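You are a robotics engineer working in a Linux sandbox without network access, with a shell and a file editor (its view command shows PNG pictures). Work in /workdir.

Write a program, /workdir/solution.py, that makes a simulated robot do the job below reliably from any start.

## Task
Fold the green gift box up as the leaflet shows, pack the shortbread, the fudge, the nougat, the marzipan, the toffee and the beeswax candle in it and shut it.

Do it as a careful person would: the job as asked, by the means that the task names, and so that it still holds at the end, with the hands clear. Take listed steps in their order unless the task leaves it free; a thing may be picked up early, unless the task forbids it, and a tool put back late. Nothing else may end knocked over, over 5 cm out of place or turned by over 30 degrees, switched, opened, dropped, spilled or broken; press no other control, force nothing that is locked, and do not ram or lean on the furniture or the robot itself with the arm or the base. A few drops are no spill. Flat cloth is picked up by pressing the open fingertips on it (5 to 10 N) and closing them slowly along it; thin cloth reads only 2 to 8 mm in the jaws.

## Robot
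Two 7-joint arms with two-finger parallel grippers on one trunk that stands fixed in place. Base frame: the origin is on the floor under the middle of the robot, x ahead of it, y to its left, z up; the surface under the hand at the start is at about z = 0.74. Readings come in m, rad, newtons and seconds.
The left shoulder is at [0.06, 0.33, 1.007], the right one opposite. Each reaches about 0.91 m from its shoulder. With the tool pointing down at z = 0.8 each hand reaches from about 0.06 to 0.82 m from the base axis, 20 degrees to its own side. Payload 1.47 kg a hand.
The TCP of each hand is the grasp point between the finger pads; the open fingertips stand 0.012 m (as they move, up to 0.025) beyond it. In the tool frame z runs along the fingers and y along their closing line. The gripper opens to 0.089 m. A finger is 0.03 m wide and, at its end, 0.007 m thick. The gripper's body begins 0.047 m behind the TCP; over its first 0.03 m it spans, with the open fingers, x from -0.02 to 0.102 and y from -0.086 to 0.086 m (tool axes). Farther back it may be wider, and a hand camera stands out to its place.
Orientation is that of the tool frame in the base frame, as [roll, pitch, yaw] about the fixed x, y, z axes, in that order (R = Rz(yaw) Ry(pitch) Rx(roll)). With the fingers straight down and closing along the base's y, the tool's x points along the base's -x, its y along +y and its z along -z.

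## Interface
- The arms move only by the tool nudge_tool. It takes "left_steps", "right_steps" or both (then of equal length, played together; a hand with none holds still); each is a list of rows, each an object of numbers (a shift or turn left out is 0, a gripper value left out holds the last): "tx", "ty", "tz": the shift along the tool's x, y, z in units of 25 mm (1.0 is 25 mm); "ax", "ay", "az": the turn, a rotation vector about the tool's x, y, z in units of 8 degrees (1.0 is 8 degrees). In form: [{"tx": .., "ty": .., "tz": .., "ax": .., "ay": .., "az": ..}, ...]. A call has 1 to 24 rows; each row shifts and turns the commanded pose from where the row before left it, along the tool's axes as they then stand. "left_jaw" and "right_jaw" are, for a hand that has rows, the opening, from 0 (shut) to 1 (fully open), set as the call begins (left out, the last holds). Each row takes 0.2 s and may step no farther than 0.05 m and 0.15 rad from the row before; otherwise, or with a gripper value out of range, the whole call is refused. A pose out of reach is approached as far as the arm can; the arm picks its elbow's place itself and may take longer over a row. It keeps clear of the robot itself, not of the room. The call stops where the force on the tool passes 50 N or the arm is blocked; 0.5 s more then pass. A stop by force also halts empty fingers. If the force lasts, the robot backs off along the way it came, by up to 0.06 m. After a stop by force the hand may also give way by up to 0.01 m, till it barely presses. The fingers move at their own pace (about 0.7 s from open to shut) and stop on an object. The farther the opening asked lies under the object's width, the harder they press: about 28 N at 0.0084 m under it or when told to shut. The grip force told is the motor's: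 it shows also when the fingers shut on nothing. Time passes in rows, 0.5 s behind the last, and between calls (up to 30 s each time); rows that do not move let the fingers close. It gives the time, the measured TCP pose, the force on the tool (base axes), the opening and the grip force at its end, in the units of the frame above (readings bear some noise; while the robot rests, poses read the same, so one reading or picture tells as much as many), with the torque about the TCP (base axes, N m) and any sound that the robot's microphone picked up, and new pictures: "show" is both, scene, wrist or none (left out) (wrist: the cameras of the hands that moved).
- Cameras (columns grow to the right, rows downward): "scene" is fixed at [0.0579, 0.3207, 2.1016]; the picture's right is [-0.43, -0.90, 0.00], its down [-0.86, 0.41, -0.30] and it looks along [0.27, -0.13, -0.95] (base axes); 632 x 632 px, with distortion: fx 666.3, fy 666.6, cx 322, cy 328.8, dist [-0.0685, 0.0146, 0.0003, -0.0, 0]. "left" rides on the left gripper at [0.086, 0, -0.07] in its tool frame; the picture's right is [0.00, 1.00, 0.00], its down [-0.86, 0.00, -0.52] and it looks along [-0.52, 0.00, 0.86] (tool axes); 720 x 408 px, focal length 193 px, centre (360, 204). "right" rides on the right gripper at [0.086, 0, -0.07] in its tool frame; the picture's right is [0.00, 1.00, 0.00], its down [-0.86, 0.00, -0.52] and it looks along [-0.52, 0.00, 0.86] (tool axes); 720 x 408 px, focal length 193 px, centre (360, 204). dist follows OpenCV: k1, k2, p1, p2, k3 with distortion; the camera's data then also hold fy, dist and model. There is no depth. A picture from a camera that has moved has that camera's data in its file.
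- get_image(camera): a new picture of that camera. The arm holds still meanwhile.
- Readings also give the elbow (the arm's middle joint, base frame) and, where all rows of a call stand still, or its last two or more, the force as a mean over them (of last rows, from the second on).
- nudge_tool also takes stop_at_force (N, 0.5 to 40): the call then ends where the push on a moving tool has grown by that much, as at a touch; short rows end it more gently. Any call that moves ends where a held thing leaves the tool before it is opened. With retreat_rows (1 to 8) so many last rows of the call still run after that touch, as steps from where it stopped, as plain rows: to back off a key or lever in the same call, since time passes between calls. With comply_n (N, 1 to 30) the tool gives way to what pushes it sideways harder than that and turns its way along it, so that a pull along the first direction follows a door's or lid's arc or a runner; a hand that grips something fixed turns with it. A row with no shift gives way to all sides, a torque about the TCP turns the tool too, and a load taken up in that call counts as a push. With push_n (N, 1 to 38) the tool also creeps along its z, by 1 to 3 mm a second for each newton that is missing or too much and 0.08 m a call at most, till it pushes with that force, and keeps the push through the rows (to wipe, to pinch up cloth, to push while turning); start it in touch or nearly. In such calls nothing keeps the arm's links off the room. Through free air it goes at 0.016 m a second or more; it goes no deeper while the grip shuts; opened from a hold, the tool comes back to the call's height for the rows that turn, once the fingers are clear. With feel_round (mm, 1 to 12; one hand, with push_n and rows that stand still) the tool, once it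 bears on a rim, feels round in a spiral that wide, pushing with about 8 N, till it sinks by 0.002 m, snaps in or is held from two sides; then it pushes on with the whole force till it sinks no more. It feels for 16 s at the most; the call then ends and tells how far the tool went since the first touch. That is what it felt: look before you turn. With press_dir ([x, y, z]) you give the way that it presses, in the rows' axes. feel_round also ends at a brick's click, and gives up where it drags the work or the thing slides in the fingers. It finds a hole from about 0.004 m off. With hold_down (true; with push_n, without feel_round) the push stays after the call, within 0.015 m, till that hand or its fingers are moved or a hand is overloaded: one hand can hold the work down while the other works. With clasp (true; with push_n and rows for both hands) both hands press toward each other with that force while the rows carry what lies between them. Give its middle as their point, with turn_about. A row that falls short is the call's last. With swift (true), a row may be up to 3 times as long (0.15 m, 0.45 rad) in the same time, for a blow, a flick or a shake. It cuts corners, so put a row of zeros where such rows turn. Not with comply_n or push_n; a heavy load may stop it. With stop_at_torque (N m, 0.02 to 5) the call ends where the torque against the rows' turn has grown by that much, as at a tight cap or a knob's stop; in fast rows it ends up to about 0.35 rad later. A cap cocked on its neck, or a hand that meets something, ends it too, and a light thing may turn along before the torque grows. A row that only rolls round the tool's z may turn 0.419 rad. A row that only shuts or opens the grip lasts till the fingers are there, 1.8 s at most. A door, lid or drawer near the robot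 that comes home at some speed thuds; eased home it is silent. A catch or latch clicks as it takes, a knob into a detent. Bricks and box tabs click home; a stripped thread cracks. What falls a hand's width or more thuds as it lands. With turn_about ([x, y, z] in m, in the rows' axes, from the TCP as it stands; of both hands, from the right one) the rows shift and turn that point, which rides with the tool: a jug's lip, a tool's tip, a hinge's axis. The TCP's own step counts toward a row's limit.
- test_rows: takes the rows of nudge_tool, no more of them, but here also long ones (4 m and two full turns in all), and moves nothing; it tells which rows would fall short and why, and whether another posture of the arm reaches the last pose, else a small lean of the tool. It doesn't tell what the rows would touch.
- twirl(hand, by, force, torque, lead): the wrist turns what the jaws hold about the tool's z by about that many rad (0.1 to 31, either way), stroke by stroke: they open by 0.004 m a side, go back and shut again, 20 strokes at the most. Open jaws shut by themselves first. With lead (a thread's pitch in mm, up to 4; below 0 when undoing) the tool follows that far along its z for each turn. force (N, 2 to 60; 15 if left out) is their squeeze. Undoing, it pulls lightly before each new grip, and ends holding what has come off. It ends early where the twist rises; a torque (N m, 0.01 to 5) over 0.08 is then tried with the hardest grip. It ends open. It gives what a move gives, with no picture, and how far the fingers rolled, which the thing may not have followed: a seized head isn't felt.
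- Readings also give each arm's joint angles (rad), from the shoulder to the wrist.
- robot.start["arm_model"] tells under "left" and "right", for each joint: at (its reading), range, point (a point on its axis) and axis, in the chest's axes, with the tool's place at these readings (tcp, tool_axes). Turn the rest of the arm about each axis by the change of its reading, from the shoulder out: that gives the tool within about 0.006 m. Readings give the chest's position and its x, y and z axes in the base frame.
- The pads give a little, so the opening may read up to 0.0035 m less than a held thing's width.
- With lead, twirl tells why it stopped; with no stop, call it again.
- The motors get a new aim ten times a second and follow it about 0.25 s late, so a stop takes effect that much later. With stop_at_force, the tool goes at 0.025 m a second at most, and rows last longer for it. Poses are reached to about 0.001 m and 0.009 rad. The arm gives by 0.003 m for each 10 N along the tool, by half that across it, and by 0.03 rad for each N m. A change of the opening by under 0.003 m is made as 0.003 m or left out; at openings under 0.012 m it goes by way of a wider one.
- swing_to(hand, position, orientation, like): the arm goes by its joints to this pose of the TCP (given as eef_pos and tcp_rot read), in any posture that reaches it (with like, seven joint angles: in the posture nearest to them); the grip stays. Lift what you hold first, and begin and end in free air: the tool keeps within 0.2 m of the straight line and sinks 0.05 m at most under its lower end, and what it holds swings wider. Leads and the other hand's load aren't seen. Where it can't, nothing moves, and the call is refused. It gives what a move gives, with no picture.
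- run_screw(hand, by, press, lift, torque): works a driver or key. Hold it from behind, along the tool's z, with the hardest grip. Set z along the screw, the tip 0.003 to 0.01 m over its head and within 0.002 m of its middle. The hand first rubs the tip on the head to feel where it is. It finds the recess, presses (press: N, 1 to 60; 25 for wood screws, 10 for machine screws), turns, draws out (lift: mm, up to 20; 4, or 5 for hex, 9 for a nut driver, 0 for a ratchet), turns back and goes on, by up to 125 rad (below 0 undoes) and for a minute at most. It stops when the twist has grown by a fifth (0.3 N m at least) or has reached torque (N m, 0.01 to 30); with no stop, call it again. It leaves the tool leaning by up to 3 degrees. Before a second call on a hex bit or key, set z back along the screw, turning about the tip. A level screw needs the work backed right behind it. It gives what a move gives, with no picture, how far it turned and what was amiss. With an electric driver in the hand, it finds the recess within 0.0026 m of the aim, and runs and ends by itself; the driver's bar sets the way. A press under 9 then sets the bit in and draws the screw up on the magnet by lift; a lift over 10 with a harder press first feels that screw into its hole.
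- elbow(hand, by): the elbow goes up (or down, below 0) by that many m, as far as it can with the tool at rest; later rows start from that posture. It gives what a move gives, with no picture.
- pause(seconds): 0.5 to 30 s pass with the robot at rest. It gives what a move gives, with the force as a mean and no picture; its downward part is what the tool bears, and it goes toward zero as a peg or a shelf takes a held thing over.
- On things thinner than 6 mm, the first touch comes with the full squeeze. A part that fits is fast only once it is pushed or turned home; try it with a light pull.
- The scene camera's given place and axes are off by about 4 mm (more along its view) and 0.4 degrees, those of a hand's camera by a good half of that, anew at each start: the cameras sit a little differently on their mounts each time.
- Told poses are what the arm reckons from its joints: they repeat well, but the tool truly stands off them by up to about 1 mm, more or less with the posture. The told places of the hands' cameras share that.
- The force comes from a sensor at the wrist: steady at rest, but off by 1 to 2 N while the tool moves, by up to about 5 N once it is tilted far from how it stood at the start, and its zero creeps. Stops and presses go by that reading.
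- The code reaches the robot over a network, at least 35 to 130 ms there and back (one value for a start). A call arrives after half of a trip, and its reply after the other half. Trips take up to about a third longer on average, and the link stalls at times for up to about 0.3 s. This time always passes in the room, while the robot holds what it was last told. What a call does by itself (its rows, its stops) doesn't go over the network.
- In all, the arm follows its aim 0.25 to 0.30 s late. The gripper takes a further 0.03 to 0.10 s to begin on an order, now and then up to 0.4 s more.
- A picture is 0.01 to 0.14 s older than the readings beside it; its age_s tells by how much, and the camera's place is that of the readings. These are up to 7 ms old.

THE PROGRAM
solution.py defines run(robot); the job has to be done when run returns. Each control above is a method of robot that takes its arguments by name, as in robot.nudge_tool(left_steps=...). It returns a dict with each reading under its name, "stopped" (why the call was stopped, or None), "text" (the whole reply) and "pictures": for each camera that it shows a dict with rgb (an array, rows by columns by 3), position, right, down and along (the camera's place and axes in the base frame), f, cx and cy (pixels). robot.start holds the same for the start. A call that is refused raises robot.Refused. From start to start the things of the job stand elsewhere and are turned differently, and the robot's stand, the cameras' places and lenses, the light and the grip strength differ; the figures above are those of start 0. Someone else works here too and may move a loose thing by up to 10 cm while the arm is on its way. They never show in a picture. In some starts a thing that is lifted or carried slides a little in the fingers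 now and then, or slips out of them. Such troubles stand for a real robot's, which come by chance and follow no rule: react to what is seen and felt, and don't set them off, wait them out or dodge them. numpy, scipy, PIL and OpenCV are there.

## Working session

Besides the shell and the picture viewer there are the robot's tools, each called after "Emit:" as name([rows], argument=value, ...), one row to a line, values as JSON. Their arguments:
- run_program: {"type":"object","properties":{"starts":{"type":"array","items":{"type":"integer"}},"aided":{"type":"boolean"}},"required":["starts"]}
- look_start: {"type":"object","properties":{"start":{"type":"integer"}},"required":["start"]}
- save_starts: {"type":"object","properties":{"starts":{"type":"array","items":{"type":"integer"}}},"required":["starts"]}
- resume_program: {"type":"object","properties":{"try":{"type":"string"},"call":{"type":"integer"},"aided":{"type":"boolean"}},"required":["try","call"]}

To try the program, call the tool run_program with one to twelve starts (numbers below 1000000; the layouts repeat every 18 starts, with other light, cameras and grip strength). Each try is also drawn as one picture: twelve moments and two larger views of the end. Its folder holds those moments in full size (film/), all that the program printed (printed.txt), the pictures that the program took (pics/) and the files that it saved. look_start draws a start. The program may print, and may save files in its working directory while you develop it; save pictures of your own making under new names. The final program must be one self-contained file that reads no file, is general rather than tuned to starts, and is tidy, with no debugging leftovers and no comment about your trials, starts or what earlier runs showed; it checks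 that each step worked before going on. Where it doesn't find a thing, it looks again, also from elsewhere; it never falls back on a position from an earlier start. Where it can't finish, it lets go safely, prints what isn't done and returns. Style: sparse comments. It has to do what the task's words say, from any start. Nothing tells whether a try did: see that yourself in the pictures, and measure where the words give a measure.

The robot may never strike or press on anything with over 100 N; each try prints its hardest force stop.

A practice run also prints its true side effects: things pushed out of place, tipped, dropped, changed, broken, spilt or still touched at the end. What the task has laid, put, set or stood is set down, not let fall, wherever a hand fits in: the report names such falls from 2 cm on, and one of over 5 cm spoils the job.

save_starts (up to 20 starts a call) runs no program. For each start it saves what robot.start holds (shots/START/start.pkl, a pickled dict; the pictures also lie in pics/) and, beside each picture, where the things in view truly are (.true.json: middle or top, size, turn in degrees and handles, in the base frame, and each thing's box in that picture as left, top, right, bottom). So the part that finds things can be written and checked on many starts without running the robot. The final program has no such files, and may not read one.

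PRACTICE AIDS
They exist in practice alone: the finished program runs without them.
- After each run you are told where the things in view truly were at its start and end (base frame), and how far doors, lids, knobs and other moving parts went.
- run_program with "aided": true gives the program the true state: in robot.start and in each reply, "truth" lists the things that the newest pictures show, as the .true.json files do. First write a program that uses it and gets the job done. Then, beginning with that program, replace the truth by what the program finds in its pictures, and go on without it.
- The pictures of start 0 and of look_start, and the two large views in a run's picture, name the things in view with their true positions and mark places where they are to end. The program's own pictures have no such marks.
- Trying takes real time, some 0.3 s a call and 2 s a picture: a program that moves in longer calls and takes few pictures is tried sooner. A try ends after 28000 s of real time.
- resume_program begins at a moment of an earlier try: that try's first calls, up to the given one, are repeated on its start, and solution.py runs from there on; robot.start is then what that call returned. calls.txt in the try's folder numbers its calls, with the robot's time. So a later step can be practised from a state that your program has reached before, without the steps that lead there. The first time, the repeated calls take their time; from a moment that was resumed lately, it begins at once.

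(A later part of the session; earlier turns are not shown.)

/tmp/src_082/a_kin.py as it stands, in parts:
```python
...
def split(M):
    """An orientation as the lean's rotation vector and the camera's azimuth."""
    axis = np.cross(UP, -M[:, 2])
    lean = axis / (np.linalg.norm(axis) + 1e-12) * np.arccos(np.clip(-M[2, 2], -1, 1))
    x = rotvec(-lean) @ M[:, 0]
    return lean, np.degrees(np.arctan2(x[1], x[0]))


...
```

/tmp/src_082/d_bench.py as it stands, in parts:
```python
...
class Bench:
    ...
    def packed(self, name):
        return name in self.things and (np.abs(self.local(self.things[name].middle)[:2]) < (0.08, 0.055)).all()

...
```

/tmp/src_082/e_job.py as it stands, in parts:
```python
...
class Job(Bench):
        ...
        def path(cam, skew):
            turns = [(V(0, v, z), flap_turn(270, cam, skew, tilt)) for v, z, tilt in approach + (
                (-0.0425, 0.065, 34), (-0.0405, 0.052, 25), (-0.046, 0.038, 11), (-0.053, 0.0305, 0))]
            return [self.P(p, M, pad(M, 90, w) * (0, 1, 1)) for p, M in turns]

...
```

View /workdir/runs/082_start300/film.png

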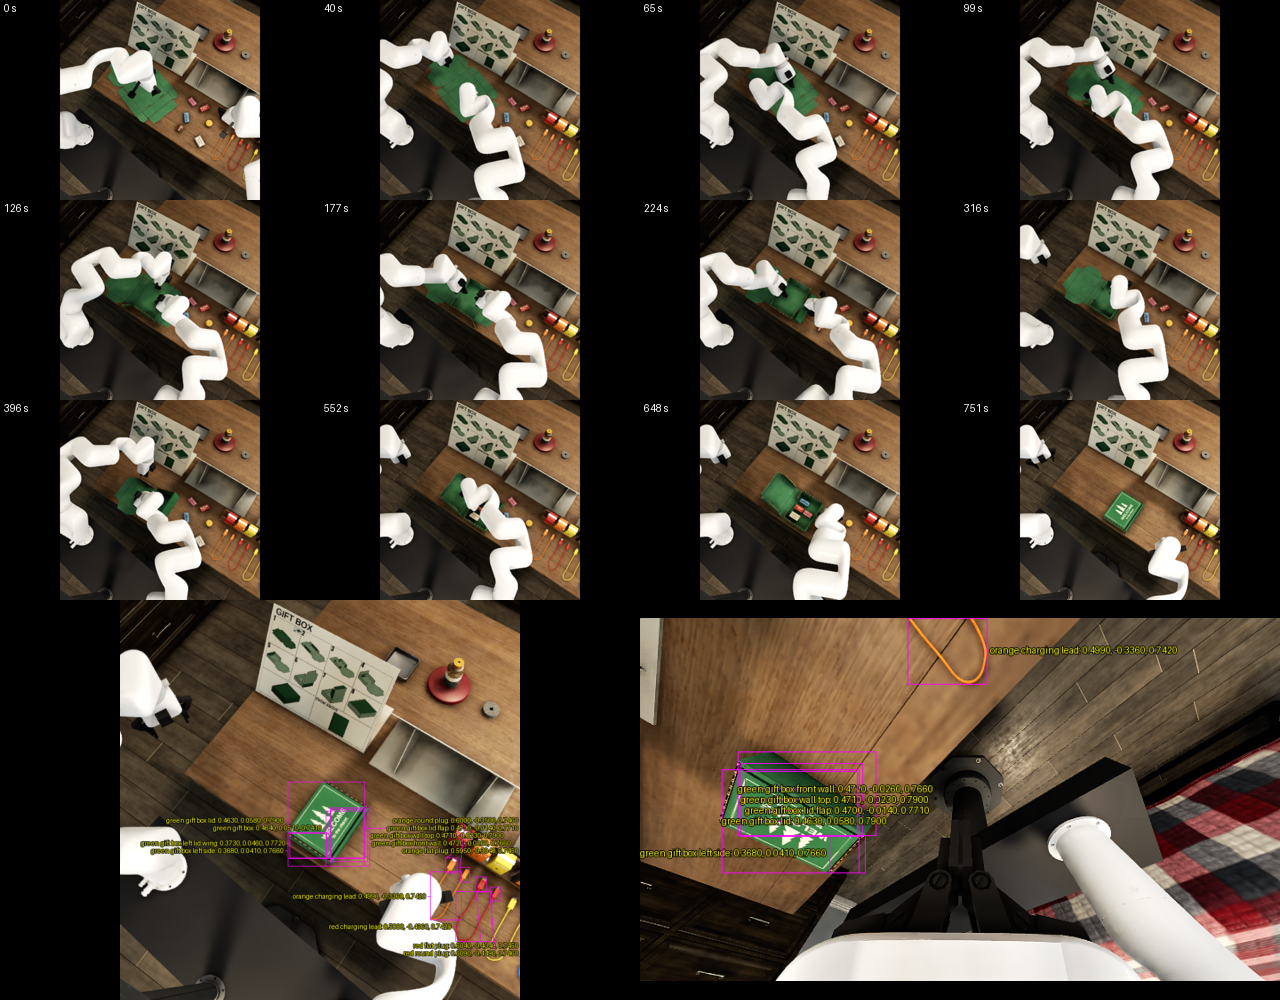

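```bash
cd /workdir && cat > /tmp/chk.py <<'E'
import glob,os,sys
from PIL import Image, ImageDraw
run=sys.argv[1]
A=[];B=[]
for d in sorted(glob.glob(f'runs/{run}_*')):
    pics=sorted(glob.glob(d+'/pics/*.png'),key=lambda p:int(os.path.basename(p).split('_')[0]))
    k=max(i for i in range(1,len(pics)) if 'right' in pics[i] and 'right' in pics[i-1])
    a=Image.open(pics[k]).convert('RGB').crop((180,20,540,320)); ImageDraw.Draw(a).text((3,3),d[-3:],fill=(255,255,0)); A.append(a)
    b=Image.open(sorted(glob.glob(d+'/film/*.png'))[-1]).convert('RGB').resize((380,380),Image.LANCZOS); ImageDraw.Draw(b).text((3,3),d[-3:],fill=(255,255,0)); B.append(b)
for ims,out in ((A,'pics/packed.png'),(B,'pics/ends.png')):
    w,h=ims[0].size; W=Image.new('RGB',(4*w,3*h))
    for k,i in enumerate(ims): W.paste(i,(k%4*w,k//4*h))
    W.save(out)
E
python /tmp/chk.py 082
```

```text
(no output)
```

View /workdir/pics/packed.png

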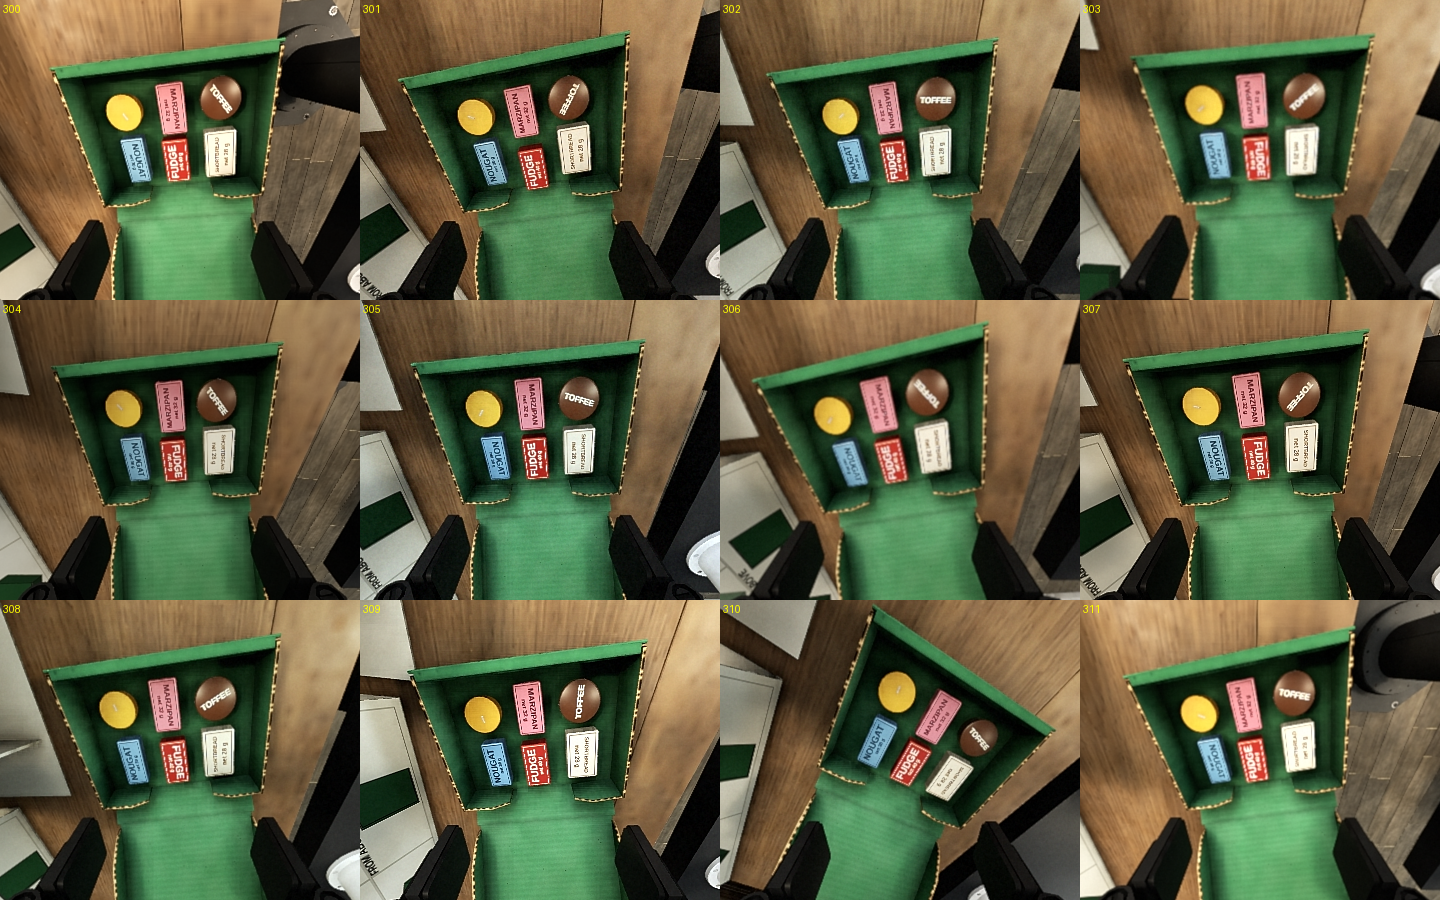

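View /workdir/pics/ends.png

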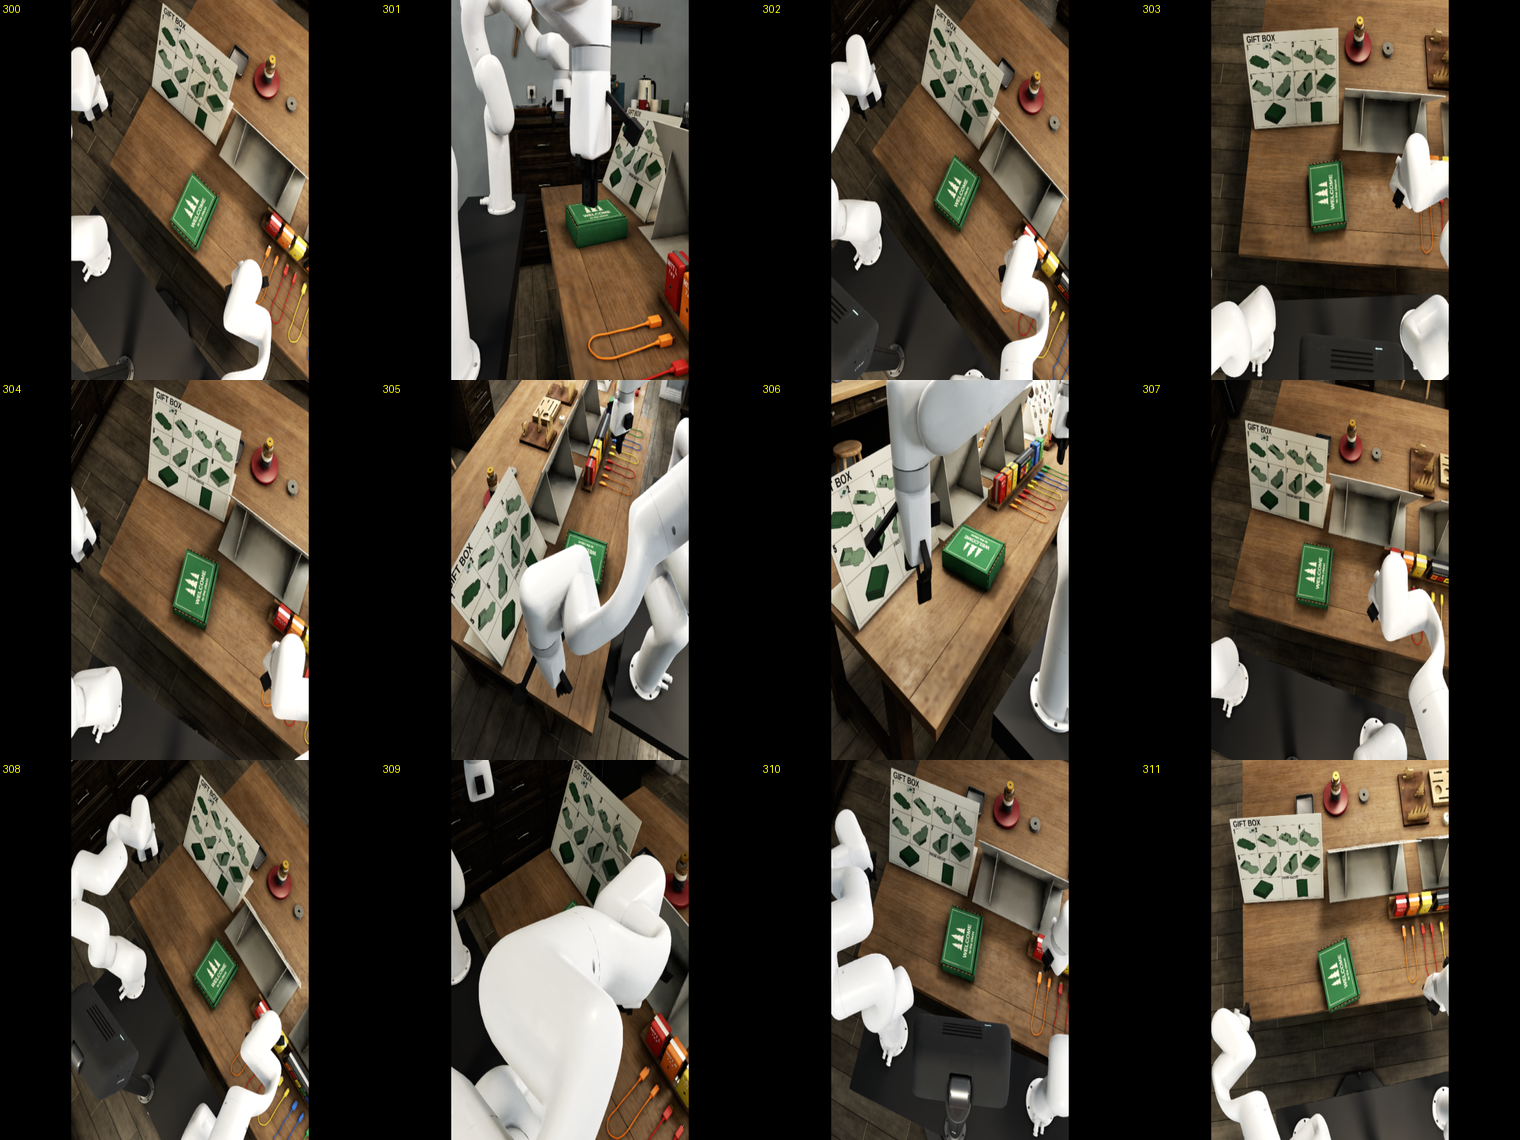

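Emit:
run_program(starts=[312,313,314,315,316,317,318,319,320,321,322,323])

```text
start 312: the program ran to its end; ended at 816 s after 490 calls; force stops 0; side effects: none; picture: runs/083_start312/film.png
truly, at the start (base frame, m): green gift box middle [0.477, 0.224, 0.741], turned 16.0 degrees; shortbread middle [0.45, -0.14, 0.75], turned -149.0 degrees; green gift box inside top [0.477, 0.225, 0.743], turned 16.0 degrees; fudge middle [0.403, -0.004, 0.75], turned -49.0 degrees; nougat middle [0.49, -0.02, 0.75], turned -113.0 degrees; marzipan middle [0.298, -0.092, 0.749], turned 99.0 degrees; toffee middle [0.531, -0.13, 0.749], turned 142.0 degrees; beeswax candle middle [0.369, -0.086, 0.75], turned -67.0 degrees; green gift box left side middle [0.362, 0.19, 0.741], turned to -0.0 degrees (shut 90.0, open 0.0); green gift box left front ear middle [0.391, 0.091, 0.741], turned to -0.0 degrees (shut 90.0, open 0.0); green gift box front wall middle [0.506, 0.127, 0.741], turned to -0.0 degrees (shut 90.0, open 0.0); green gift box left back ear middle [0.334, 0.286, 0.741], turned to 0.0 degrees (shut 90.0, open 0.0); green gift box back wall middle [0.449, 0.32, 0.741], turned to -0.0 degrees (shut 90.0, open 0.0); green gift box wall top middle [0.514, 0.101, 0.741], turned to -0.0 degrees (shut 90.0, open 0.0); green gift box inner wall middle [0.521, 0.075, 0.741], turned to -0.0 degrees (shut 90.0, open 0.0); green gift box right side middle [0.593, 0.258, 0.741], turned to 0.0 degrees (shut 90.0, open 0.0)
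truly, at the end (base frame, m): green gift box inside top [0.443, 0.131, 0.743], turned 5.0 degrees; orange charging lead middle [0.373, -0.279, 0.742]; orange flat plug middle [0.473, -0.264, 0.745], turned -95.0 degrees; orange round plug middle [0.47, -0.31, 0.746], turned -95.0 degrees; red charging lead middle [0.365, -0.379, 0.742]; red flat plug middle [0.465, -0.363, 0.745], turned -95.0 degrees; red round plug middle [0.462, -0.409, 0.746], turned -95.0 degrees; yellow flat plug middle [0.457, -0.463, 0.745], turned -95.0 degrees; green gift box wall top middle [0.449, 0.056, 0.79], turned to 87.4 degrees (shut 90.0, open 0.0); green gift box front wall middle [0.449, 0.052, 0.766], turned to 89.4 degrees (shut 90.0, open 0.0); green gift box inner wall middle [0.449, 0.059, 0.766], turned to 91.7 degrees (shut 90.0, open 0.0); green gift box lid flap middle [0.448, 0.064, 0.771], turned to 87.3 degrees (shut 90.0, open 0.0); green gift box back wall middle [0.437, 0.206, 0.766], turned to 87.3 degrees (shut 90.0, open 0.0); green gift box right front ear middle [0.516, 0.061, 0.766], turned to 89.6 degrees (shut 90.0, open 0.0); green gift box right back ear middle [0.507, 0.208, 0.766], turned to 89.4 degrees (shut 90.0, open 0.0); brushroll leaflet middle [0.722, -0.121, 0.873], turned 85.0 degrees
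truly, parts that move: green gift box left side turns from 90 (shut) to 0 (open) degrees: -0 at the start, -0 to 158.1 on the way, 89.1 at the end; green gift box left front ear turns from 90 (shut) to 0 (open) degrees: -0 at the start, -69.4 to 157.7 on the way, 89.6 at the end; green gift box front wall turns from 90 (shut) to 0 (open) degrees: -0 at the start, -0 to 90.7 on the way, 89.4 at the end; green gift box left back ear turns from 90 (shut) to 0 (open) degrees: 0 at the start, -69.3 to 172 on the way, 89.4 at the end; green gift box back wall turns from 90 (shut) to 0 (open) degrees: -0 at the start, -0.2 to 90.5 on the way, 87.3 at the end; green gift box wall top turns from 90 (shut) to 0 (open) degrees: -0 at the start, -0 to 87.8 on the way, 87.4 at the end; green gift box inner wall turns from 90 (shut) to 0 (open) degrees: -0 at the start, -0 to 127 on the way, 91.7 at the end; green gift box right side turns from 90 (shut) to 0 (open) degrees: 0 at the start, 0 to 158 on the way, 89.1 at the end

start 313: the program ran to its end; ended at 848 s after 531 calls; force stops 1, the hardest at 50 N; side effects: none; picture: runs/083_start313/film.png
truly, at the start (base frame, m): green gift box middle [0.354, 0.166, 0.741], turned -2.0 degrees; shortbread middle [0.314, -0.097, 0.75], turned -147.0 degrees; green gift box inside top [0.354, 0.167, 0.743], turned -2.0 degrees; fudge middle [0.464, -0.114, 0.75], turned -67.0 degrees; nougat middle [0.28, -0.19, 0.75], turned -99.0 degrees; marzipan middle [0.386, -0.088, 0.749], turned 73.0 degrees; toffee middle [0.544, -0.119, 0.749], turned 79.0 degrees; beeswax candle middle [0.385, -0.18, 0.75], turned -57.0 degrees; orange round plug middle [0.46, -0.334, 0.746], turned -86.0 degrees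; orange flat plug middle [0.457, -0.288, 0.745], turned -86.0 degrees; red flat plug middle [0.463, -0.387, 0.745], turned -86.0 degrees; red round plug middle [0.466, -0.433, 0.746], turned -86.0 degrees; green gift box front wall middle [0.351, 0.065, 0.741], turned to -0.0 degrees (shut 90.0, open 0.0); green gift box wall top middle [0.35, 0.038, 0.741], turned to -0.0 degrees (shut 90.0, open 0.0); brushroll leaflet middle [0.682, -0.111, 0.873], turned 94.0 degrees; yellow flat plug middle [0.469, -0.487, 0.745], turned -86.0 degrees
truly, at the end (base frame, m): orange charging lead middle [0.359, -0.317, 0.742]; orange flat plug middle [0.457, -0.288, 0.745], turned -86.0 degrees; orange round plug middle [0.46, -0.334, 0.746], turned -86.0 degrees; red charging lead middle [0.366, -0.417, 0.742]; red flat plug middle [0.463, -0.387, 0.745], turned -86.0 degrees; green gift box wall top middle [0.434, -0.02, 0.79], turned to 88.5 degrees (shut 90.0, open 0.0); red round plug middle [0.466, -0.433, 0.746], turned -86.0 degrees; green gift box front wall middle [0.435, -0.024, 0.766], turned to 89.4 degrees (shut 90.0, open 0.0); green gift box inner wall middle [0.433, -0.017, 0.766], turned to 90.6 degrees (shut 90.0, open 0.0); green gift box lid flap middle [0.433, -0.012, 0.771], turned to 87.3 degrees (shut 90.0, open 0.0); yellow flat plug middle [0.469, -0.487, 0.745], turned -86.0 degrees; green gift box right front ear middle [0.501, -0.01, 0.766], turned to 89.6 degrees (shut 90.0, open 0.0); green gift box left side middle [0.328, 0.039, 0.766], turned to 89.1 degrees (shut 90.0, open 0.0); green gift box left lid wing middle [0.333, 0.043, 0.772], turned to 92.2 degrees (shut 90.0, open 0.0); green gift box lid middle [0.422, 0.06, 0.79], turned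 to 92.2 degrees (shut 90.0, open 0.0); gift box leaflet middle [0.667, 0.339, 0.873], turned -88.0 degrees
truly, parts that move: green gift box front wall turns from 90 (shut) to 0 (open) degrees: -0 at the start, -0 to 90.6 on the way, 89.4 at the end; green gift box wall top turns from 90 (shut) to 0 (open) degrees: -0 at the start, -0 to 88.6 on the way, 88.5 at the end; green gift box inner wall turns from 90 (shut) to 0 (open) degrees: -0 at the start, -0 to 128.7 on the way, 90.6 at the end; green gift box right front ear turns from 90 (shut) to 0 (open) degrees: -0 at the start, -68.7 to 159.3 on the way, 89.6 at the end; green gift box right side turns from 90 (shut) to 0 (open) degrees: 0 at the start, 0 to 157.9 on the way, 89.2 at the end; green gift box right lid wing turns from 90 (shut) to 0 (open) degrees: 0 at the start, 0 to 168.6 on the way, 94.6 at the end; green gift box right back ear turns from 90 (shut) to 0 (open) degrees: 0 at the start, -68.7 to 172 on the way, 89.4 at the end; green gift box lid turns from 90 (shut) to 0 (open) degrees: 0 at the start, 0 to 92.2 on the way, 92.2 at the end

start 314: the program ran to its end; ended at 772 s after 469 calls; force stops 0; side effects: none; picture: runs/083_start314/film.png
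truly, at the start (base frame, m): green gift box middle [0.426, 0.052, 0.741], turned 3.0 degrees; shortbread middle [0.489, -0.342, 0.75], turned 96.0 degrees; green gift box inside top [0.426, 0.054, 0.743], turned 3.0 degrees; fudge middle [0.3, -0.162, 0.75], turned -94.0 degrees; nougat middle [0.543, -0.184, 0.75], turned 91.0 degrees; marzipan middle [0.46, -0.255, 0.749], turned -175.0 degrees; toffee middle [0.328, -0.364, 0.749], turned 43.0 degrees; beeswax candle middle [0.39, -0.208, 0.75], turned 15.0 degrees; green gift box right side middle [0.547, 0.059, 0.741], turned to 0.0 degrees (shut 90.0, open 0.0); green gift box front wall middle [0.432, -0.049, 0.741], turned to -0.0 degrees (shut 90.0, open 0.0); green gift box wall top middle [0.433, -0.076, 0.741], turned to -0.0 degrees (shut 90.0, open 0.0); green gift box right front ear middle [0.552, -0.044, 0.741], turned to -0.0 degrees (shut 90.0, open 0.0); orange flat plug middle [0.465, -0.444, 0.745], turned -94.0 degrees; green gift box back wall middle [0.42, 0.152, 0.741], turned to -0.0 degrees (shut 90.0, open 0.0); orange round plug middle [0.462, -0.49, 0.746], turned -94.0 degrees; green gift box inner wall middle [0.435, -0.103, 0.741], turned to 0.0 degrees (shut 90.0, open 0.0)
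truly, at the end (base frame, m): green gift box wall top middle [0.46, -0.039, 0.79], turned to 87.4 degrees (shut 90.0, open 0.0); orange charging lead middle [0.365, -0.46, 0.742]; green gift box front wall middle [0.461, -0.043, 0.766], turned to 89.4 degrees (shut 90.0, open 0.0); green gift box inner wall middle [0.46, -0.036, 0.766], turned to 91.7 degrees (shut 90.0, open 0.0); green gift box lid flap middle [0.459, -0.031, 0.771], turned to 87.4 degrees (shut 90.0, open 0.0); orange flat plug middle [0.465, -0.444, 0.745], turned -94.0 degrees; green gift box left side middle [0.356, 0.022, 0.766], turned to 89.1 degrees (shut 90.0, open 0.0); green gift box left lid wing middle [0.361, 0.027, 0.772], turned to 93.4 degrees (shut 90.0, open 0.0); orange round plug middle [0.462, -0.49, 0.746], turned -94.0 degrees; green gift box right front ear middle [0.528, -0.031, 0.766], turned to 89.6 degrees (shut 90.0, open 0.0); green gift box lid middle [0.451, 0.041, 0.79], turned to 92.1 degrees (shut 90.0, open 0.0); red flat plug middle [0.458, -0.544, 0.745], turned -94.0 degrees; red charging lead middle [0.358, -0.56, 0.742]; brushroll leaflet middle [0.712, -0.299, 0.873], turned 86.0 degrees; green gift box right lid wing middle [0.542, 0.048, 0.772], turned to 92.9 degrees (shut 90.0, open 0.0); green gift box right side middle [0.548, 0.045, 0.766], turned to 89.1 degrees (shut 90.0, open 0.0)
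truly, parts that move: green gift box right side turns from 90 (shut) to 0 (open) degrees: 0 at the start, 0 to 158.1 on the way, 89.1 at the end; green gift box front wall turns from 90 (shut) to 0 (open) degrees: -0 at the start, -0 to 90.6 on the way, 89.4 at the end; green gift box wall top turns from 90 (shut) to 0 (open) degrees: -0 at the start, -0 to 88 on the way, 87.4 at the end; green gift box right front ear turns from 90 (shut) to 0 (open) degrees: -0 at the start, -69.3 to 156.9 on the way, 89.6 at the end; green gift box back wall turns from 90 (shut) to 0 (open) degrees: -0 at the start, -0.1 to 90.5 on the way, 87.3 at the end; green gift box inner wall turns from 90 (shut) to 0 (open) degrees: 0 at the start, -0.3 to 125.2 on the way, 91.7 at the end; green gift box lid flap turns from 90 (shut) to 0 (open) degrees: 0 at the start, 0 to 102.8 on the way, 87.4 at the end; green gift box lid turns from 90 (shut) to 0 (open) degrees: 0 at the start, -0.2 to 92.1 on the way, 92.1 at the end

start 315: the program ran to its end; ended at 795 s after 470 calls; force stops 0; side effects: none; picture: runs/083_start315/film.png
truly, at the start (base frame, m): green gift box middle [0.57, 0.235, 0.741], turned 6.0 degrees; shortbread middle [0.588, -0.188, 0.75], turned -5.0 degrees; green gift box inside top [0.57, 0.236, 0.743], turned 6.0 degrees; fudge middle [0.45, -0.014, 0.75], turned -43.0 degrees; nougat middle [0.521, -0.112, 0.75], turned 136.0 degrees; marzipan middle [0.621, -0.093, 0.749], turned 174.0 degrees; toffee middle [0.572, -0.027, 0.749], turned -64.0 degrees; beeswax candle middle [0.679, -0.169, 0.75], turned 61.0 degrees; orange charging lead middle [0.487, -0.314, 0.742]; orange flat plug middle [0.586, -0.292, 0.745], turned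 -91.0 degrees; orange round plug middle [0.586, -0.338, 0.746], turned -91.0 degrees; red flat plug middle [0.585, -0.392, 0.745], turned -91.0 degrees; green gift box left side middle [0.45, 0.223, 0.741], turned to -0.0 degrees (shut 90.0, open 0.0); red charging lead middle [0.486, -0.414, 0.742]; green gift box left front ear middle [0.461, 0.121, 0.741], turned to -0.0 degrees (shut 90.0, open 0.0); red round plug middle [0.585, -0.438, 0.746], turned -91.0 degrees
truly, at the end (base frame, m): green gift box middle [0.479, 0.089, 0.741], turned 7.0 degrees; orange charging lead middle [0.487, -0.314, 0.742]; red charging lead middle [0.486, -0.414, 0.742]; orange flat plug middle [0.586, -0.292, 0.745], turned -91.0 degrees; orange round plug middle [0.586, -0.338, 0.746], turned -91.0 degrees; green gift box wall top middle [0.488, 0.016, 0.79], turned to 87.2 degrees (shut 90.0, open 0.0); red flat plug middle [0.585, -0.392, 0.745], turned -91.0 degrees; green gift box front wall middle [0.488, 0.013, 0.766], turned to 89.4 degrees (shut 90.0, open 0.0); green gift box inner wall middle [0.487, 0.02, 0.766], turned to 91.9 degrees (shut 90.0, open 0.0); green gift box lid flap middle [0.487, 0.024, 0.771], turned to 87.4 degrees (shut 90.0, open 0.0); red round plug middle [0.585, -0.438, 0.746], turned -91.0 degrees; green gift box left side middle [0.383, 0.077, 0.766], turned to 89.2 degrees (shut 90.0, open 0.0); green gift box left lid wing middle [0.388, 0.082, 0.772], turned to 93.4 degrees (shut 90.0, open 0.0); green gift box right front ear middle [0.555, 0.025, 0.766], turned to 89.6 degrees (shut 90.0, open 0.0); yellow flat plug middle [0.585, -0.492, 0.745], turned -91.0 degrees; green gift box lid middle [0.478, 0.096, 0.79], turned to 92.1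 degrees (shut 90.0, open 0.0)
truly, parts that move: green gift box left side turns from 90 (shut) to 0 (open) degrees: -0 at the start, -0 to 158.7 on the way, 89.2 at the end; green gift box left front ear turns from 90 (shut) to 0 (open) degrees: -0 at the start, -71.6 to 156.1 on the way, 89.6 at the end; green gift box left back ear turns from 90 (shut) to 0 (open) degrees: 0 at the start, -71.5 to 171.5 on the way, 89.4 at the end; green gift box back wall turns from 90 (shut) to 0 (open) degrees: -0 at the start, -0.1 to 90.5 on the way, 87.3 at the end; green gift box left lid wing turns from 90 (shut) to 0 (open) degrees: 0 at the start, -2.2 to 167.8 on the way, 93.4 at the end; green gift box lid turns from 90 (shut) to 0 (open) degrees: 0 at the start, 0 to 92.1 on the way, 92.1 at the end; green gift box lid flap turns from 90 (shut) to 0 (open) degrees: 0 at the start, 0 to 102.9 on the way, 87.4 at the end; green gift box right lid wing turns from 90 (shut) to 0 (open) degrees: 0 at the start, 0 to 167 on the way, 93 at the end

start 316: the program ran to its end; ended at 802 s after 476 calls; force stops 0; side effects: none; picture: runs/083_start316/film.png
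truly, at the start (base frame, m): green gift box middle [0.367, 0.178, 0.741], turned -4.0 degrees; shortbread middle [0.367, -0.261, 0.75], turned 132.0 degrees; green gift box inside top [0.368, 0.18, 0.743], turned -4.0 degrees; fudge middle [0.27, -0.115, 0.75], turned 99.0 degrees; nougat middle [0.416, -0.073, 0.75], turned -156.0 degrees; marzipan middle [0.339, -0.072, 0.749], turned -76.0 degrees; toffee middle [0.464, -0.201, 0.749], turned 78.0 degrees; beeswax candle middle [0.246, -0.261, 0.75], turned -135.0 degrees; brushroll leaflet middle [0.65, -0.192, 0.873], turned 89.0 degrees; green gift box right side middle [0.488, 0.169, 0.741], turned to 0.0 degrees (shut 90.0, open 0.0); green gift box right front ear middle [0.48, 0.067, 0.741], turned to -0.0 degrees (shut 90.0, open 0.0); orange flat plug middle [0.412, -0.351, 0.745], turned -91.0 degrees; green gift box front wall middle [0.36, 0.077, 0.741], turned to -0.0 degrees (shut 90.0, open 0.0); orange round plug middle [0.412, -0.397, 0.746], turned -91.0 degrees; green gift box wall top middle [0.358, 0.05, 0.741], turned to -0.0 degrees (shut 90.0, open 0.0); red flat plug middle [0.411, -0.451, 0.745], turned -91.0 degrees
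truly, at the end (base frame, m): orange flat plug middle [0.412, -0.351, 0.745], turned -91.0 degrees; orange charging lead middle [0.313, -0.373, 0.742]; orange round plug middle [0.412, -0.397, 0.746], turned -91.0 degrees; red flat plug middle [0.411, -0.451, 0.745], turned -91.0 degrees; green gift box wall top middle [0.408, -0.01, 0.79], turned to 88.2 degrees (shut 90.0, open 0.0); green gift box front wall middle [0.409, -0.014, 0.766], turned to 89.4 degrees (shut 90.0, open 0.0); red charging lead middle [0.311, -0.473, 0.742]; green gift box inner wall middle [0.408, -0.007, 0.766], turned to 90.9 degrees (shut 90.0, open 0.0); green gift box lid flap middle [0.407, -0.002, 0.771], turned to 87.3 degrees (shut 90.0, open 0.0); red round plug middle [0.41, -0.497, 0.746], turned -91.0 degrees; green gift box right front ear middle [0.475, -0.001, 0.766], turned to 89.6 degrees (shut 90.0, open 0.0); brushroll leaflet middle [0.65, -0.192, 0.873], turned 89.0 degrees; green gift box left side middle [0.303, 0.05, 0.766], turned to 89.3 degrees (shut 90.0, open 0.0); green gift box left lid wing middle [0.308, 0.054, 0.772], turned to 93.3 degrees (shut 90.0, open 0.0); green gift box lid middle [0.398, 0.07, 0.79], turned to 92.2 degrees (shut 90.0, open 0.0); yellow flat plug middle [0.409, -0.551, 0.745], turned -91.0 degrees
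truly, parts that move: green gift box right side turns from 90 (shut) to 0 (open) degrees: 0 at the start, 0 to 158.7 on the way, 89.3 at the end; green gift box right front ear turns from 90 (shut) to 0 (open) degrees: -0 at the start, -71.3 to 159.1 on the way, 89.6 at the end; green gift box front wall turns from 90 (shut) to 0 (open) degrees: -0 at the start, -0 to 90.8 on the way, 89.4 at the end; green gift box wall top turns from 90 (shut) to 0 (open) degrees: -0 at the start, -0 to 91.3 on the way, 88.2 at the end; green gift box right lid wing turns from 90 (shut) to 0 (open) degrees: 0 at the start, 0 to 168.6 on the way, 94.8 at the end; green gift box right back ear turns from 90 (shut) to 0 (open) degrees: 0 at the start, -71.3 to 172 on the way, 89.4 at the end; green gift box back wall turns from 90 (shut) to 0 (open) degrees: -0 at the start, -0.1 to 90.5 on the way, 87.3 at the end; green gift box lid turns from 90 (shut) to 0 (open) degrees: 0 at the start, 0 to 92.2 on the way, 92.2 at the end

start 317: the program ran to its end; ended at 851 s after 506 calls; force stops 1, the hardest at 50 N; side effects: none; picture: runs/083_start317/film.png
truly, at the start (base frame, m): green gift box middle [0.569, 0.21, 0.741], turned 34.0 degrees; shortbread middle [0.523, -0.231, 0.75], turned 151.0 degrees; green gift box inside top [0.568, 0.211, 0.743], turned 34.0 degrees; fudge middle [0.487, -0.125, 0.75], turned 158.0 degrees; nougat middle [0.412, -0.136, 0.75], turned 113.0 degrees; marzipan middle [0.487, -0.019, 0.749], turned -14.0 degrees; toffee middle [0.637, -0.226, 0.749], turned -133.0 degrees; beeswax candle middle [0.617, -0.061, 0.75], turned 61.0 degrees; green gift box left back ear middle [0.414, 0.227, 0.741], turned to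 0.0 degrees (shut 90.0, open 0.0); green gift box left side middle [0.469, 0.143, 0.741], turned to -0.0 degrees (shut 90.0, open 0.0); green gift box back wall middle [0.514, 0.294, 0.741], turned to -0.0 degrees (shut 90.0, open 0.0); green gift box left lid wing middle [0.367, 0.315, 0.741], turned to 0.0 degrees (shut 90.0, open 0.0); green gift box left front ear middle [0.525, 0.058, 0.741], turned to -0.0 degrees (shut 90.0, open 0.0); green gift box lid middle [0.461, 0.373, 0.741], turned to -0.0 degrees (shut 90.0, open 0.0); green gift box front wall middle [0.625, 0.126, 0.741], turned to -0.0 degrees (shut 90.0, open 0.0); orange charging lead middle [0.46, -0.331, 0.742]
truly, at the end (base frame, m): orange charging lead middle [0.46, -0.331, 0.742]; red charging lead middle [0.452, -0.431, 0.742]; orange flat plug middle [0.56, -0.316, 0.745], turned -95.0 degrees; orange round plug middle [0.557, -0.362, 0.746], turned -95.0 degrees; red flat plug middle [0.552, -0.416, 0.745], turned -95.0 degrees; red round plug middle [0.549, -0.462, 0.746], turned -95.0 degrees; green gift box wall top middle [0.527, 0.034, 0.79], turned to 86.9 degrees (shut 90.0, open 0.0); green gift box front wall middle [0.527, 0.031, 0.766], turned to 89.4 degrees (shut 90.0, open 0.0); green gift box inner wall middle [0.526, 0.038, 0.766], turned to 92.2 degrees (shut 90.0, open 0.0); green gift box lid flap middle [0.526, 0.042, 0.771], turned to 87.4 degrees (shut 90.0, open 0.0); yellow flat plug middle [0.544, -0.516, 0.745], turned -95.0 degrees; green gift box left side middle [0.421, 0.094, 0.766], turned to 89.1 degrees (shut 90.0, open 0.0); green gift box left lid wing middle [0.427, 0.099, 0.772], turned to 94.6 degrees (shut 90.0, open 0.0); green gift box right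 front ear middle [0.594, 0.043, 0.766], turned to 89.6 degrees (shut 90.0, open 0.0); green gift box back wall middle [0.507, 0.184, 0.766], turned to 87.3 degrees (shut 90.0, open 0.0); green gift box lid middle [0.516, 0.114, 0.79], turned to 92.1 degrees (shut 90.0, open 0.0)
truly, parts that move: green gift box left back ear turns from 90 (shut) to 0 (open) degrees: 0 at the start, -70.9 to 171 on the way, 89.4 at the end; green gift box left side turns from 90 (shut) to 0 (open) degrees: -0 at the start, -0 to 158.6 on the way, 89.1 at the end; green gift box back wall turns from 90 (shut) to 0 (open) degrees: -0 at the start, -0.1 to 90.5 on the way, 87.3 at the end; green gift box left lid wing turns from 90 (shut) to 0 (open) degrees: 0 at the start, -0.3 to 170.5 on the way, 94.6 at the end; green gift box left front ear turns from 90 (shut) to 0 (open) degrees: -0 at the start, -70.9 to 156.4 on the way, 89.6 at the end; green gift box lid turns from 90 (shut) to 0 (open) degrees: -0 at the start, -0 to 92.1 on the way, 92.1 at the end; green gift box front wall turns from 90 (shut) to 0 (open) degrees: -0 at the start, -0 to 90.6 on the way, 89.4 at the end; green gift box lid flap turns from 90 (shut) to 0 (open) degrees: -0 at the start, -0 to 100.1 on the way, 87.4 at the end

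start 318: the program ran to its end; ended at 854 s after 490 calls; force stops 0; side effects: none; picture: runs/083_start318/film.png
truly, at the start (base frame, m): green gift box middle [0.497, 0.208, 0.741], turned -12.0 degrees; shortbread middle [0.459, -0.217, 0.75], turned -113.0 degrees; green gift box inside top [0.498, 0.209, 0.743], turned -12.0 degrees; fudge middle [0.636, -0.121, 0.75], turned -25.0 degrees; nougat middle [0.522, -0.073, 0.75], turned 42.0 degrees; marzipan middle [0.622, -0.041, 0.749], turned 75.0 degrees; toffee middle [0.447, -0.083, 0.749], turned -173.0 degrees; beeswax candle middle [0.578, -0.196, 0.75], turned 88.0 degrees; green gift box front wall middle [0.477, 0.109, 0.741], turned to -0.0 degrees (shut 90.0, open 0.0); green gift box wall top middle [0.471, 0.082, 0.741], turned to -0.0 degrees (shut 90.0, open 0.0); green gift box left front ear middle [0.358, 0.132, 0.741], turned to -0.0 degrees (shut 90.0, open 0.0); green gift box inner wall middle [0.466, 0.056, 0.741], turned to -0.0 degrees (shut 90.0, open 0.0); green gift box left side middle [0.379, 0.232, 0.741], turned to -0.0 degrees (shut 90.0, open 0.0); green gift box right front ear middle [0.594, 0.083, 0.741], turned to -0.0 degrees (shut 90.0, open 0.0); green gift box right side middle [0.615, 0.183, 0.741], turned to 0.0 degrees (shut 90.0, open 0.0); green gift box back wall middle [0.518, 0.306, 0.741], turned to -0.0 degrees (shut 90.0, open 0.0)
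truly, at the end (base frame, m): green gift box middle [0.463, 0.058, 0.741], turned 8.0 degrees; shortbread middle [0.407, 0.077, 0.753], turned -82.0 degrees; green gift box inside top [0.462, 0.06, 0.743], turned 8.0 degrees; fudge middle [0.68, -0.169, 0.75], turned -26.0 degrees; nougat middle [0.522, -0.073, 0.75], turned 42.0 degrees; marzipan middle [0.622, -0.041, 0.749], turned 75.0 degrees; toffee middle [0.447, -0.083, 0.749], turned -173.0 degrees; beeswax candle middle [0.578, -0.196, 0.75], turned 88.0 degrees; green gift box lid flap middle [0.43, 0.282, 0.879], turned to 52.7 degrees (shut 90.0, open 0.0); green gift box wall top middle [0.473, -0.015, 0.79], turned to 88.0 degrees (shut 90.0, open 0.0); orange charging lead middle [0.499, -0.336, 0.742]; green gift box lid middle [0.438, 0.227, 0.815], turned to 0.1 degrees (shut 90.0, open 0.0); green gift box left lid wing middle [0.349, 0.205, 0.832], turned to 93.9 degrees (shut 90.0, open 0.0); green gift box right lid wing middle [0.529, 0.231, 0.832], turned to 93.9 degrees (shut 90.0, open 0.0); green gift box front wall middle [0.474, -0.018, 0.766], turned to 89.4 degrees (shut 90.0, open 0.0); green gift box inner wall middle [0.473, -0.011, 0.766], turned to 91.1 degrees (shut 90.0, open 0.0)
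truly, parts that move: green gift box front wall turns from 90 (shut) to 0 (open) degrees: -0 at the start, -0 to 90.9 on the way, 89.4 at the end; green gift box wall top turns from 90 (shut) to 0 (open) degrees: -0 at the start, -0 to 88.8 on the way, 88 at the end; green gift box left front ear turns from 90 (shut) to 0 (open) degrees: -0 at the start, -71 to 160.2 on the way, 89.6 at the end; green gift box inner wall turns from 90 (shut) to 0 (open) degrees: -0 at the start, -0.3 to 127.4 on the way, 91.1 at the end; green gift box left side turns from 90 (shut) to 0 (open) degrees: -0 at the start, -0 to 158.6 on the way, 89.2 at the end; green gift box right front ear turns from 90 (shut) to 0 (open) degrees: -0 at the start, -61.2 to 155.7 on the way, 89.6 at the end; green gift box right side turns from 90 (shut) to 0 (open) degrees: 0 at the start, 0 to 155.8 on the way, 89.2 at the end; green gift box back wall turns from 90 (shut) to 0 (open) degrees: -0 at the start, -0.2 to 89.7 on the way, 38 at the end
Not done: packing the fudge and all that follows (the fudge is not found).

start 319: the program ran to its end; ended at 804 s after 480 calls; force stops 0; side effects: none; picture: runs/083_start319/film.png
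truly, at the start (base frame, m): green gift box middle [0.426, 0.218, 0.741], turned 33.0 degrees; shortbread middle [0.474, -0.091, 0.75], turned -49.0 degrees; green gift box inside top [0.425, 0.219, 0.743], turned 33.0 degrees; fudge middle [0.443, -0.168, 0.75], turned -14.0 degrees; nougat middle [0.389, -0.022, 0.75], turned -4.0 degrees; marzipan middle [0.366, -0.129, 0.749], turned -66.0 degrees; toffee middle [0.516, -0.004, 0.749], turned 85.0 degrees; beeswax candle middle [0.554, -0.142, 0.75], turned 58.0 degrees; brushroll leaflet middle [0.739, -0.099, 0.873], turned 95.0 degrees; orange flat plug middle [0.517, -0.28, 0.745], turned -85.0 degrees; orange round plug middle [0.521, -0.326, 0.746], turned -85.0 degrees; green gift box front wall middle [0.481, 0.133, 0.741], turned to -0.0 degrees (shut 90.0, open 0.0); green gift box wall top middle [0.496, 0.11, 0.741], turned to -0.0 degrees (shut 90.0, open 0.0); green gift box inner wall middle [0.511, 0.088, 0.741], turned to -0.0 degrees (shut 90.0, open 0.0); red flat plug middle [0.525, -0.38, 0.745], turned -85.0 degrees; green gift box left front ear middle [0.381, 0.066, 0.741], turned to -0.0 degrees (shut 90.0, open 0.0)
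truly, at the end (base frame, m): green gift box middle [0.444, 0.101, 0.741], turned 10.0 degrees; orange charging lead middle [0.42, -0.311, 0.742]; orange flat plug middle [0.517, -0.28, 0.745], turned -85.0 degrees; red charging lead middle [0.428, -0.411, 0.742]; orange round plug middle [0.521, -0.326, 0.746], turned -85.0 degrees; red flat plug middle [0.525, -0.38, 0.745], turned -85.0 degrees; red round plug middle [0.529, -0.425, 0.746], turned -85.0 degrees; green gift box wall top middle [0.457, 0.029, 0.79], turned to 86.8 degrees (shut 90.0, open 0.0); green gift box front wall middle [0.458, 0.026, 0.766], turned to 89.4 degrees (shut 90.0, open 0.0); green gift box inner wall middle [0.456, 0.033, 0.766], turned to 92.4 degrees (shut 90.0, open 0.0); green gift box lid flap middle [0.456, 0.037, 0.771], turned to 87.4 degrees (shut 90.0, open 0.0); yellow flat plug middle [0.533, -0.479, 0.745], turned -85.0 degrees; green gift box right front ear middle [0.524, 0.041, 0.766], turned to 89.6 degrees (shut 90.0, open 0.0); green gift box left side middle [0.349, 0.084, 0.766], turned to 89.1 degrees (shut 90.0, open 0.0); green gift box left lid wing middle [0.354, 0.089, 0.772], turned to 93.0 degrees (shut 90.0, open 0.0); green gift box lid middle [0.443, 0.108, 0.79], turned to 92.1 degrees (shut 90.0, open 0.0)
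truly, parts that move: green gift box front wall turns from 90 (shut) to 0 (open) degrees: -0 at the start, -0 to 90.8 on the way, 89.4 at the end; green gift box wall top turns from 90 (shut) to 0 (open) degrees: -0 at the start, -0 to 87.5 on the way, 86.8 at the end; green gift box inner wall turns from 90 (shut) to 0 (open) degrees: -0 at the start, -0.3 to 125.5 on the way, 92.4 at the end; green gift box left front ear turns from 90 (shut) to 0 (open) degrees: -0 at the start, -74.2 to 158.2 on the way, 89.6 at the end; green gift box left side turns from 90 (shut) to 0 (open) degrees: -0 at the start, -0 to 159.6 on the way, 89.1 at the end; green gift box right back ear turns from 90 (shut) to 0 (open) degrees: 0 at the start, -70 to 172 on the way, 89.4 at the end; green gift box right side turns from 90 (shut) to 0 (open) degrees: 0 at the start, 0 to 158.3 on the way, 89.1 at the end; green gift box back wall turns from 90 (shut) to 0 (open) degrees: -0 at the start, -0.1 to 90.5 on the way, 87.3 at the end

start 320: the program ran to its end; ended at 798 s after 479 calls; force stops 0; side effects: none; picture: runs/083_start320/film.png
truly, at the start (base frame, m): green gift box middle [0.477, 0.208, 0.741], turned -7.0 degrees; shortbread middle [0.353, -0.007, 0.75], turned -55.0 degrees; green gift box inside top [0.477, 0.21, 0.743], turned -7.0 degrees; fudge middle [0.455, -0.046, 0.75], turned -44.0 degrees; nougat middle [0.361, -0.09, 0.75], turned -2.0 degrees; marzipan middle [0.393, -0.211, 0.749], turned 175.0 degrees; toffee middle [0.495, -0.186, 0.749], turned -158.0 degrees; beeswax candle middle [0.574, -0.012, 0.75], turned -28.0 degrees; green gift box front wall middle [0.464, 0.108, 0.741], turned to -0.0 degrees (shut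 90.0, open 0.0); green gift box wall top middle [0.461, 0.081, 0.741], turned to -0.0 degrees (shut 90.0, open 0.0); green gift box left front ear middle [0.344, 0.122, 0.741], turned to -0.0 degrees (shut 90.0, open 0.0); green gift box inner wall middle [0.457, 0.054, 0.741], turned to -0.0 degrees (shut 90.0, open 0.0); green gift box left side middle [0.357, 0.223, 0.741], turned to -0.0 degrees (shut 90.0, open 0.0); orange flat plug middle [0.492, -0.277, 0.745], turned -91.0 degrees; orange charging lead middle [0.392, -0.298, 0.742]; green gift box right front ear middle [0.583, 0.091, 0.741], turned to -0.0 degrees (shut 90.0, open 0.0)
truly, at the end (base frame, m): green gift box middle [0.473, 0.101, 0.741], turned 8.0 degrees; orange charging lead middle [0.392, -0.298, 0.742]; orange flat plug middle [0.492, -0.277, 0.745], turned -91.0 degrees; orange round plug middle [0.491, -0.323, 0.746], turned -91.0 degrees; red charging lead middle [0.39, -0.398, 0.742]; red flat plug middle [0.49, -0.377, 0.745], turned -91.0 degrees; red round plug middle [0.489, -0.423, 0.746], turned -91.0 degrees; yellow flat plug middle [0.488, -0.477, 0.745], turned -91.0 degrees; green gift box wall top middle [0.483, 0.028, 0.79], turned to 87.8 degrees (shut 90.0, open 0.0); green gift box front wall middle [0.483, 0.025, 0.766], turned to 89.4 degrees (shut 90.0, open 0.0); green gift box inner wall middle [0.482, 0.032, 0.766], turned to 91.4 degrees (shut 90.0, open 0.0); green gift box lid flap middle [0.482, 0.037, 0.771], turned to 87.4 degrees (shut 90.0, open 0.0); green gift box left side middle [0.377, 0.088, 0.766], turned to 89.2 degrees (shut 90.0, open 0.0); green gift box left lid wing middle [0.382, 0.093, 0.772], turned to 93.1 degrees (shut 90.0, open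 0.0); green gift box right front ear middle [0.55, 0.038, 0.766], turned to 89.6 degrees (shut 90.0, open 0.0); green gift box lid middle [0.472, 0.108, 0.79], turned to 92.1 degrees (shut 90.0, open 0.0)
truly, parts that move: green gift box front wall turns from 90 (shut) to 0 (open) degrees: -0 at the start, -0 to 90.8 on the way, 89.4 at the end; green gift box wall top turns from 90 (shut) to 0 (open) degrees: -0 at the start, -0 to 89.2 on the way, 87.8 at the end; green gift box left front ear turns from 90 (shut) to 0 (open) degrees: -0 at the start, -71.4 to 159.7 on the way, 89.6 at the end; green gift box inner wall turns from 90 (shut) to 0 (open) degrees: -0 at the start, -0 to 127.7 on the way, 91.4 at the end; green gift box left side turns from 90 (shut) to 0 (open) degrees: -0 at the start, -0 to 158.7 on the way, 89.2 at the end; green gift box right front ear turns from 90 (shut) to 0 (open) degrees: -0 at the start, -61 to 154.2 on the way, 89.6 at the end; green gift box back wall turns from 90 (shut) to 0 (open) degrees: -0 at the start, -0.6 to 90.5 on the way, 87.3 at the end; green gift box left back ear turns from 90 (shut) to 0 (open) degrees: 0 at the start, -71.4 to 172 on the way, 89.4 at the end

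start 321: the program ran to its end; ended at 809 s after 477 calls; force stops 0; side effects: none; picture: runs/083_start321/film.png
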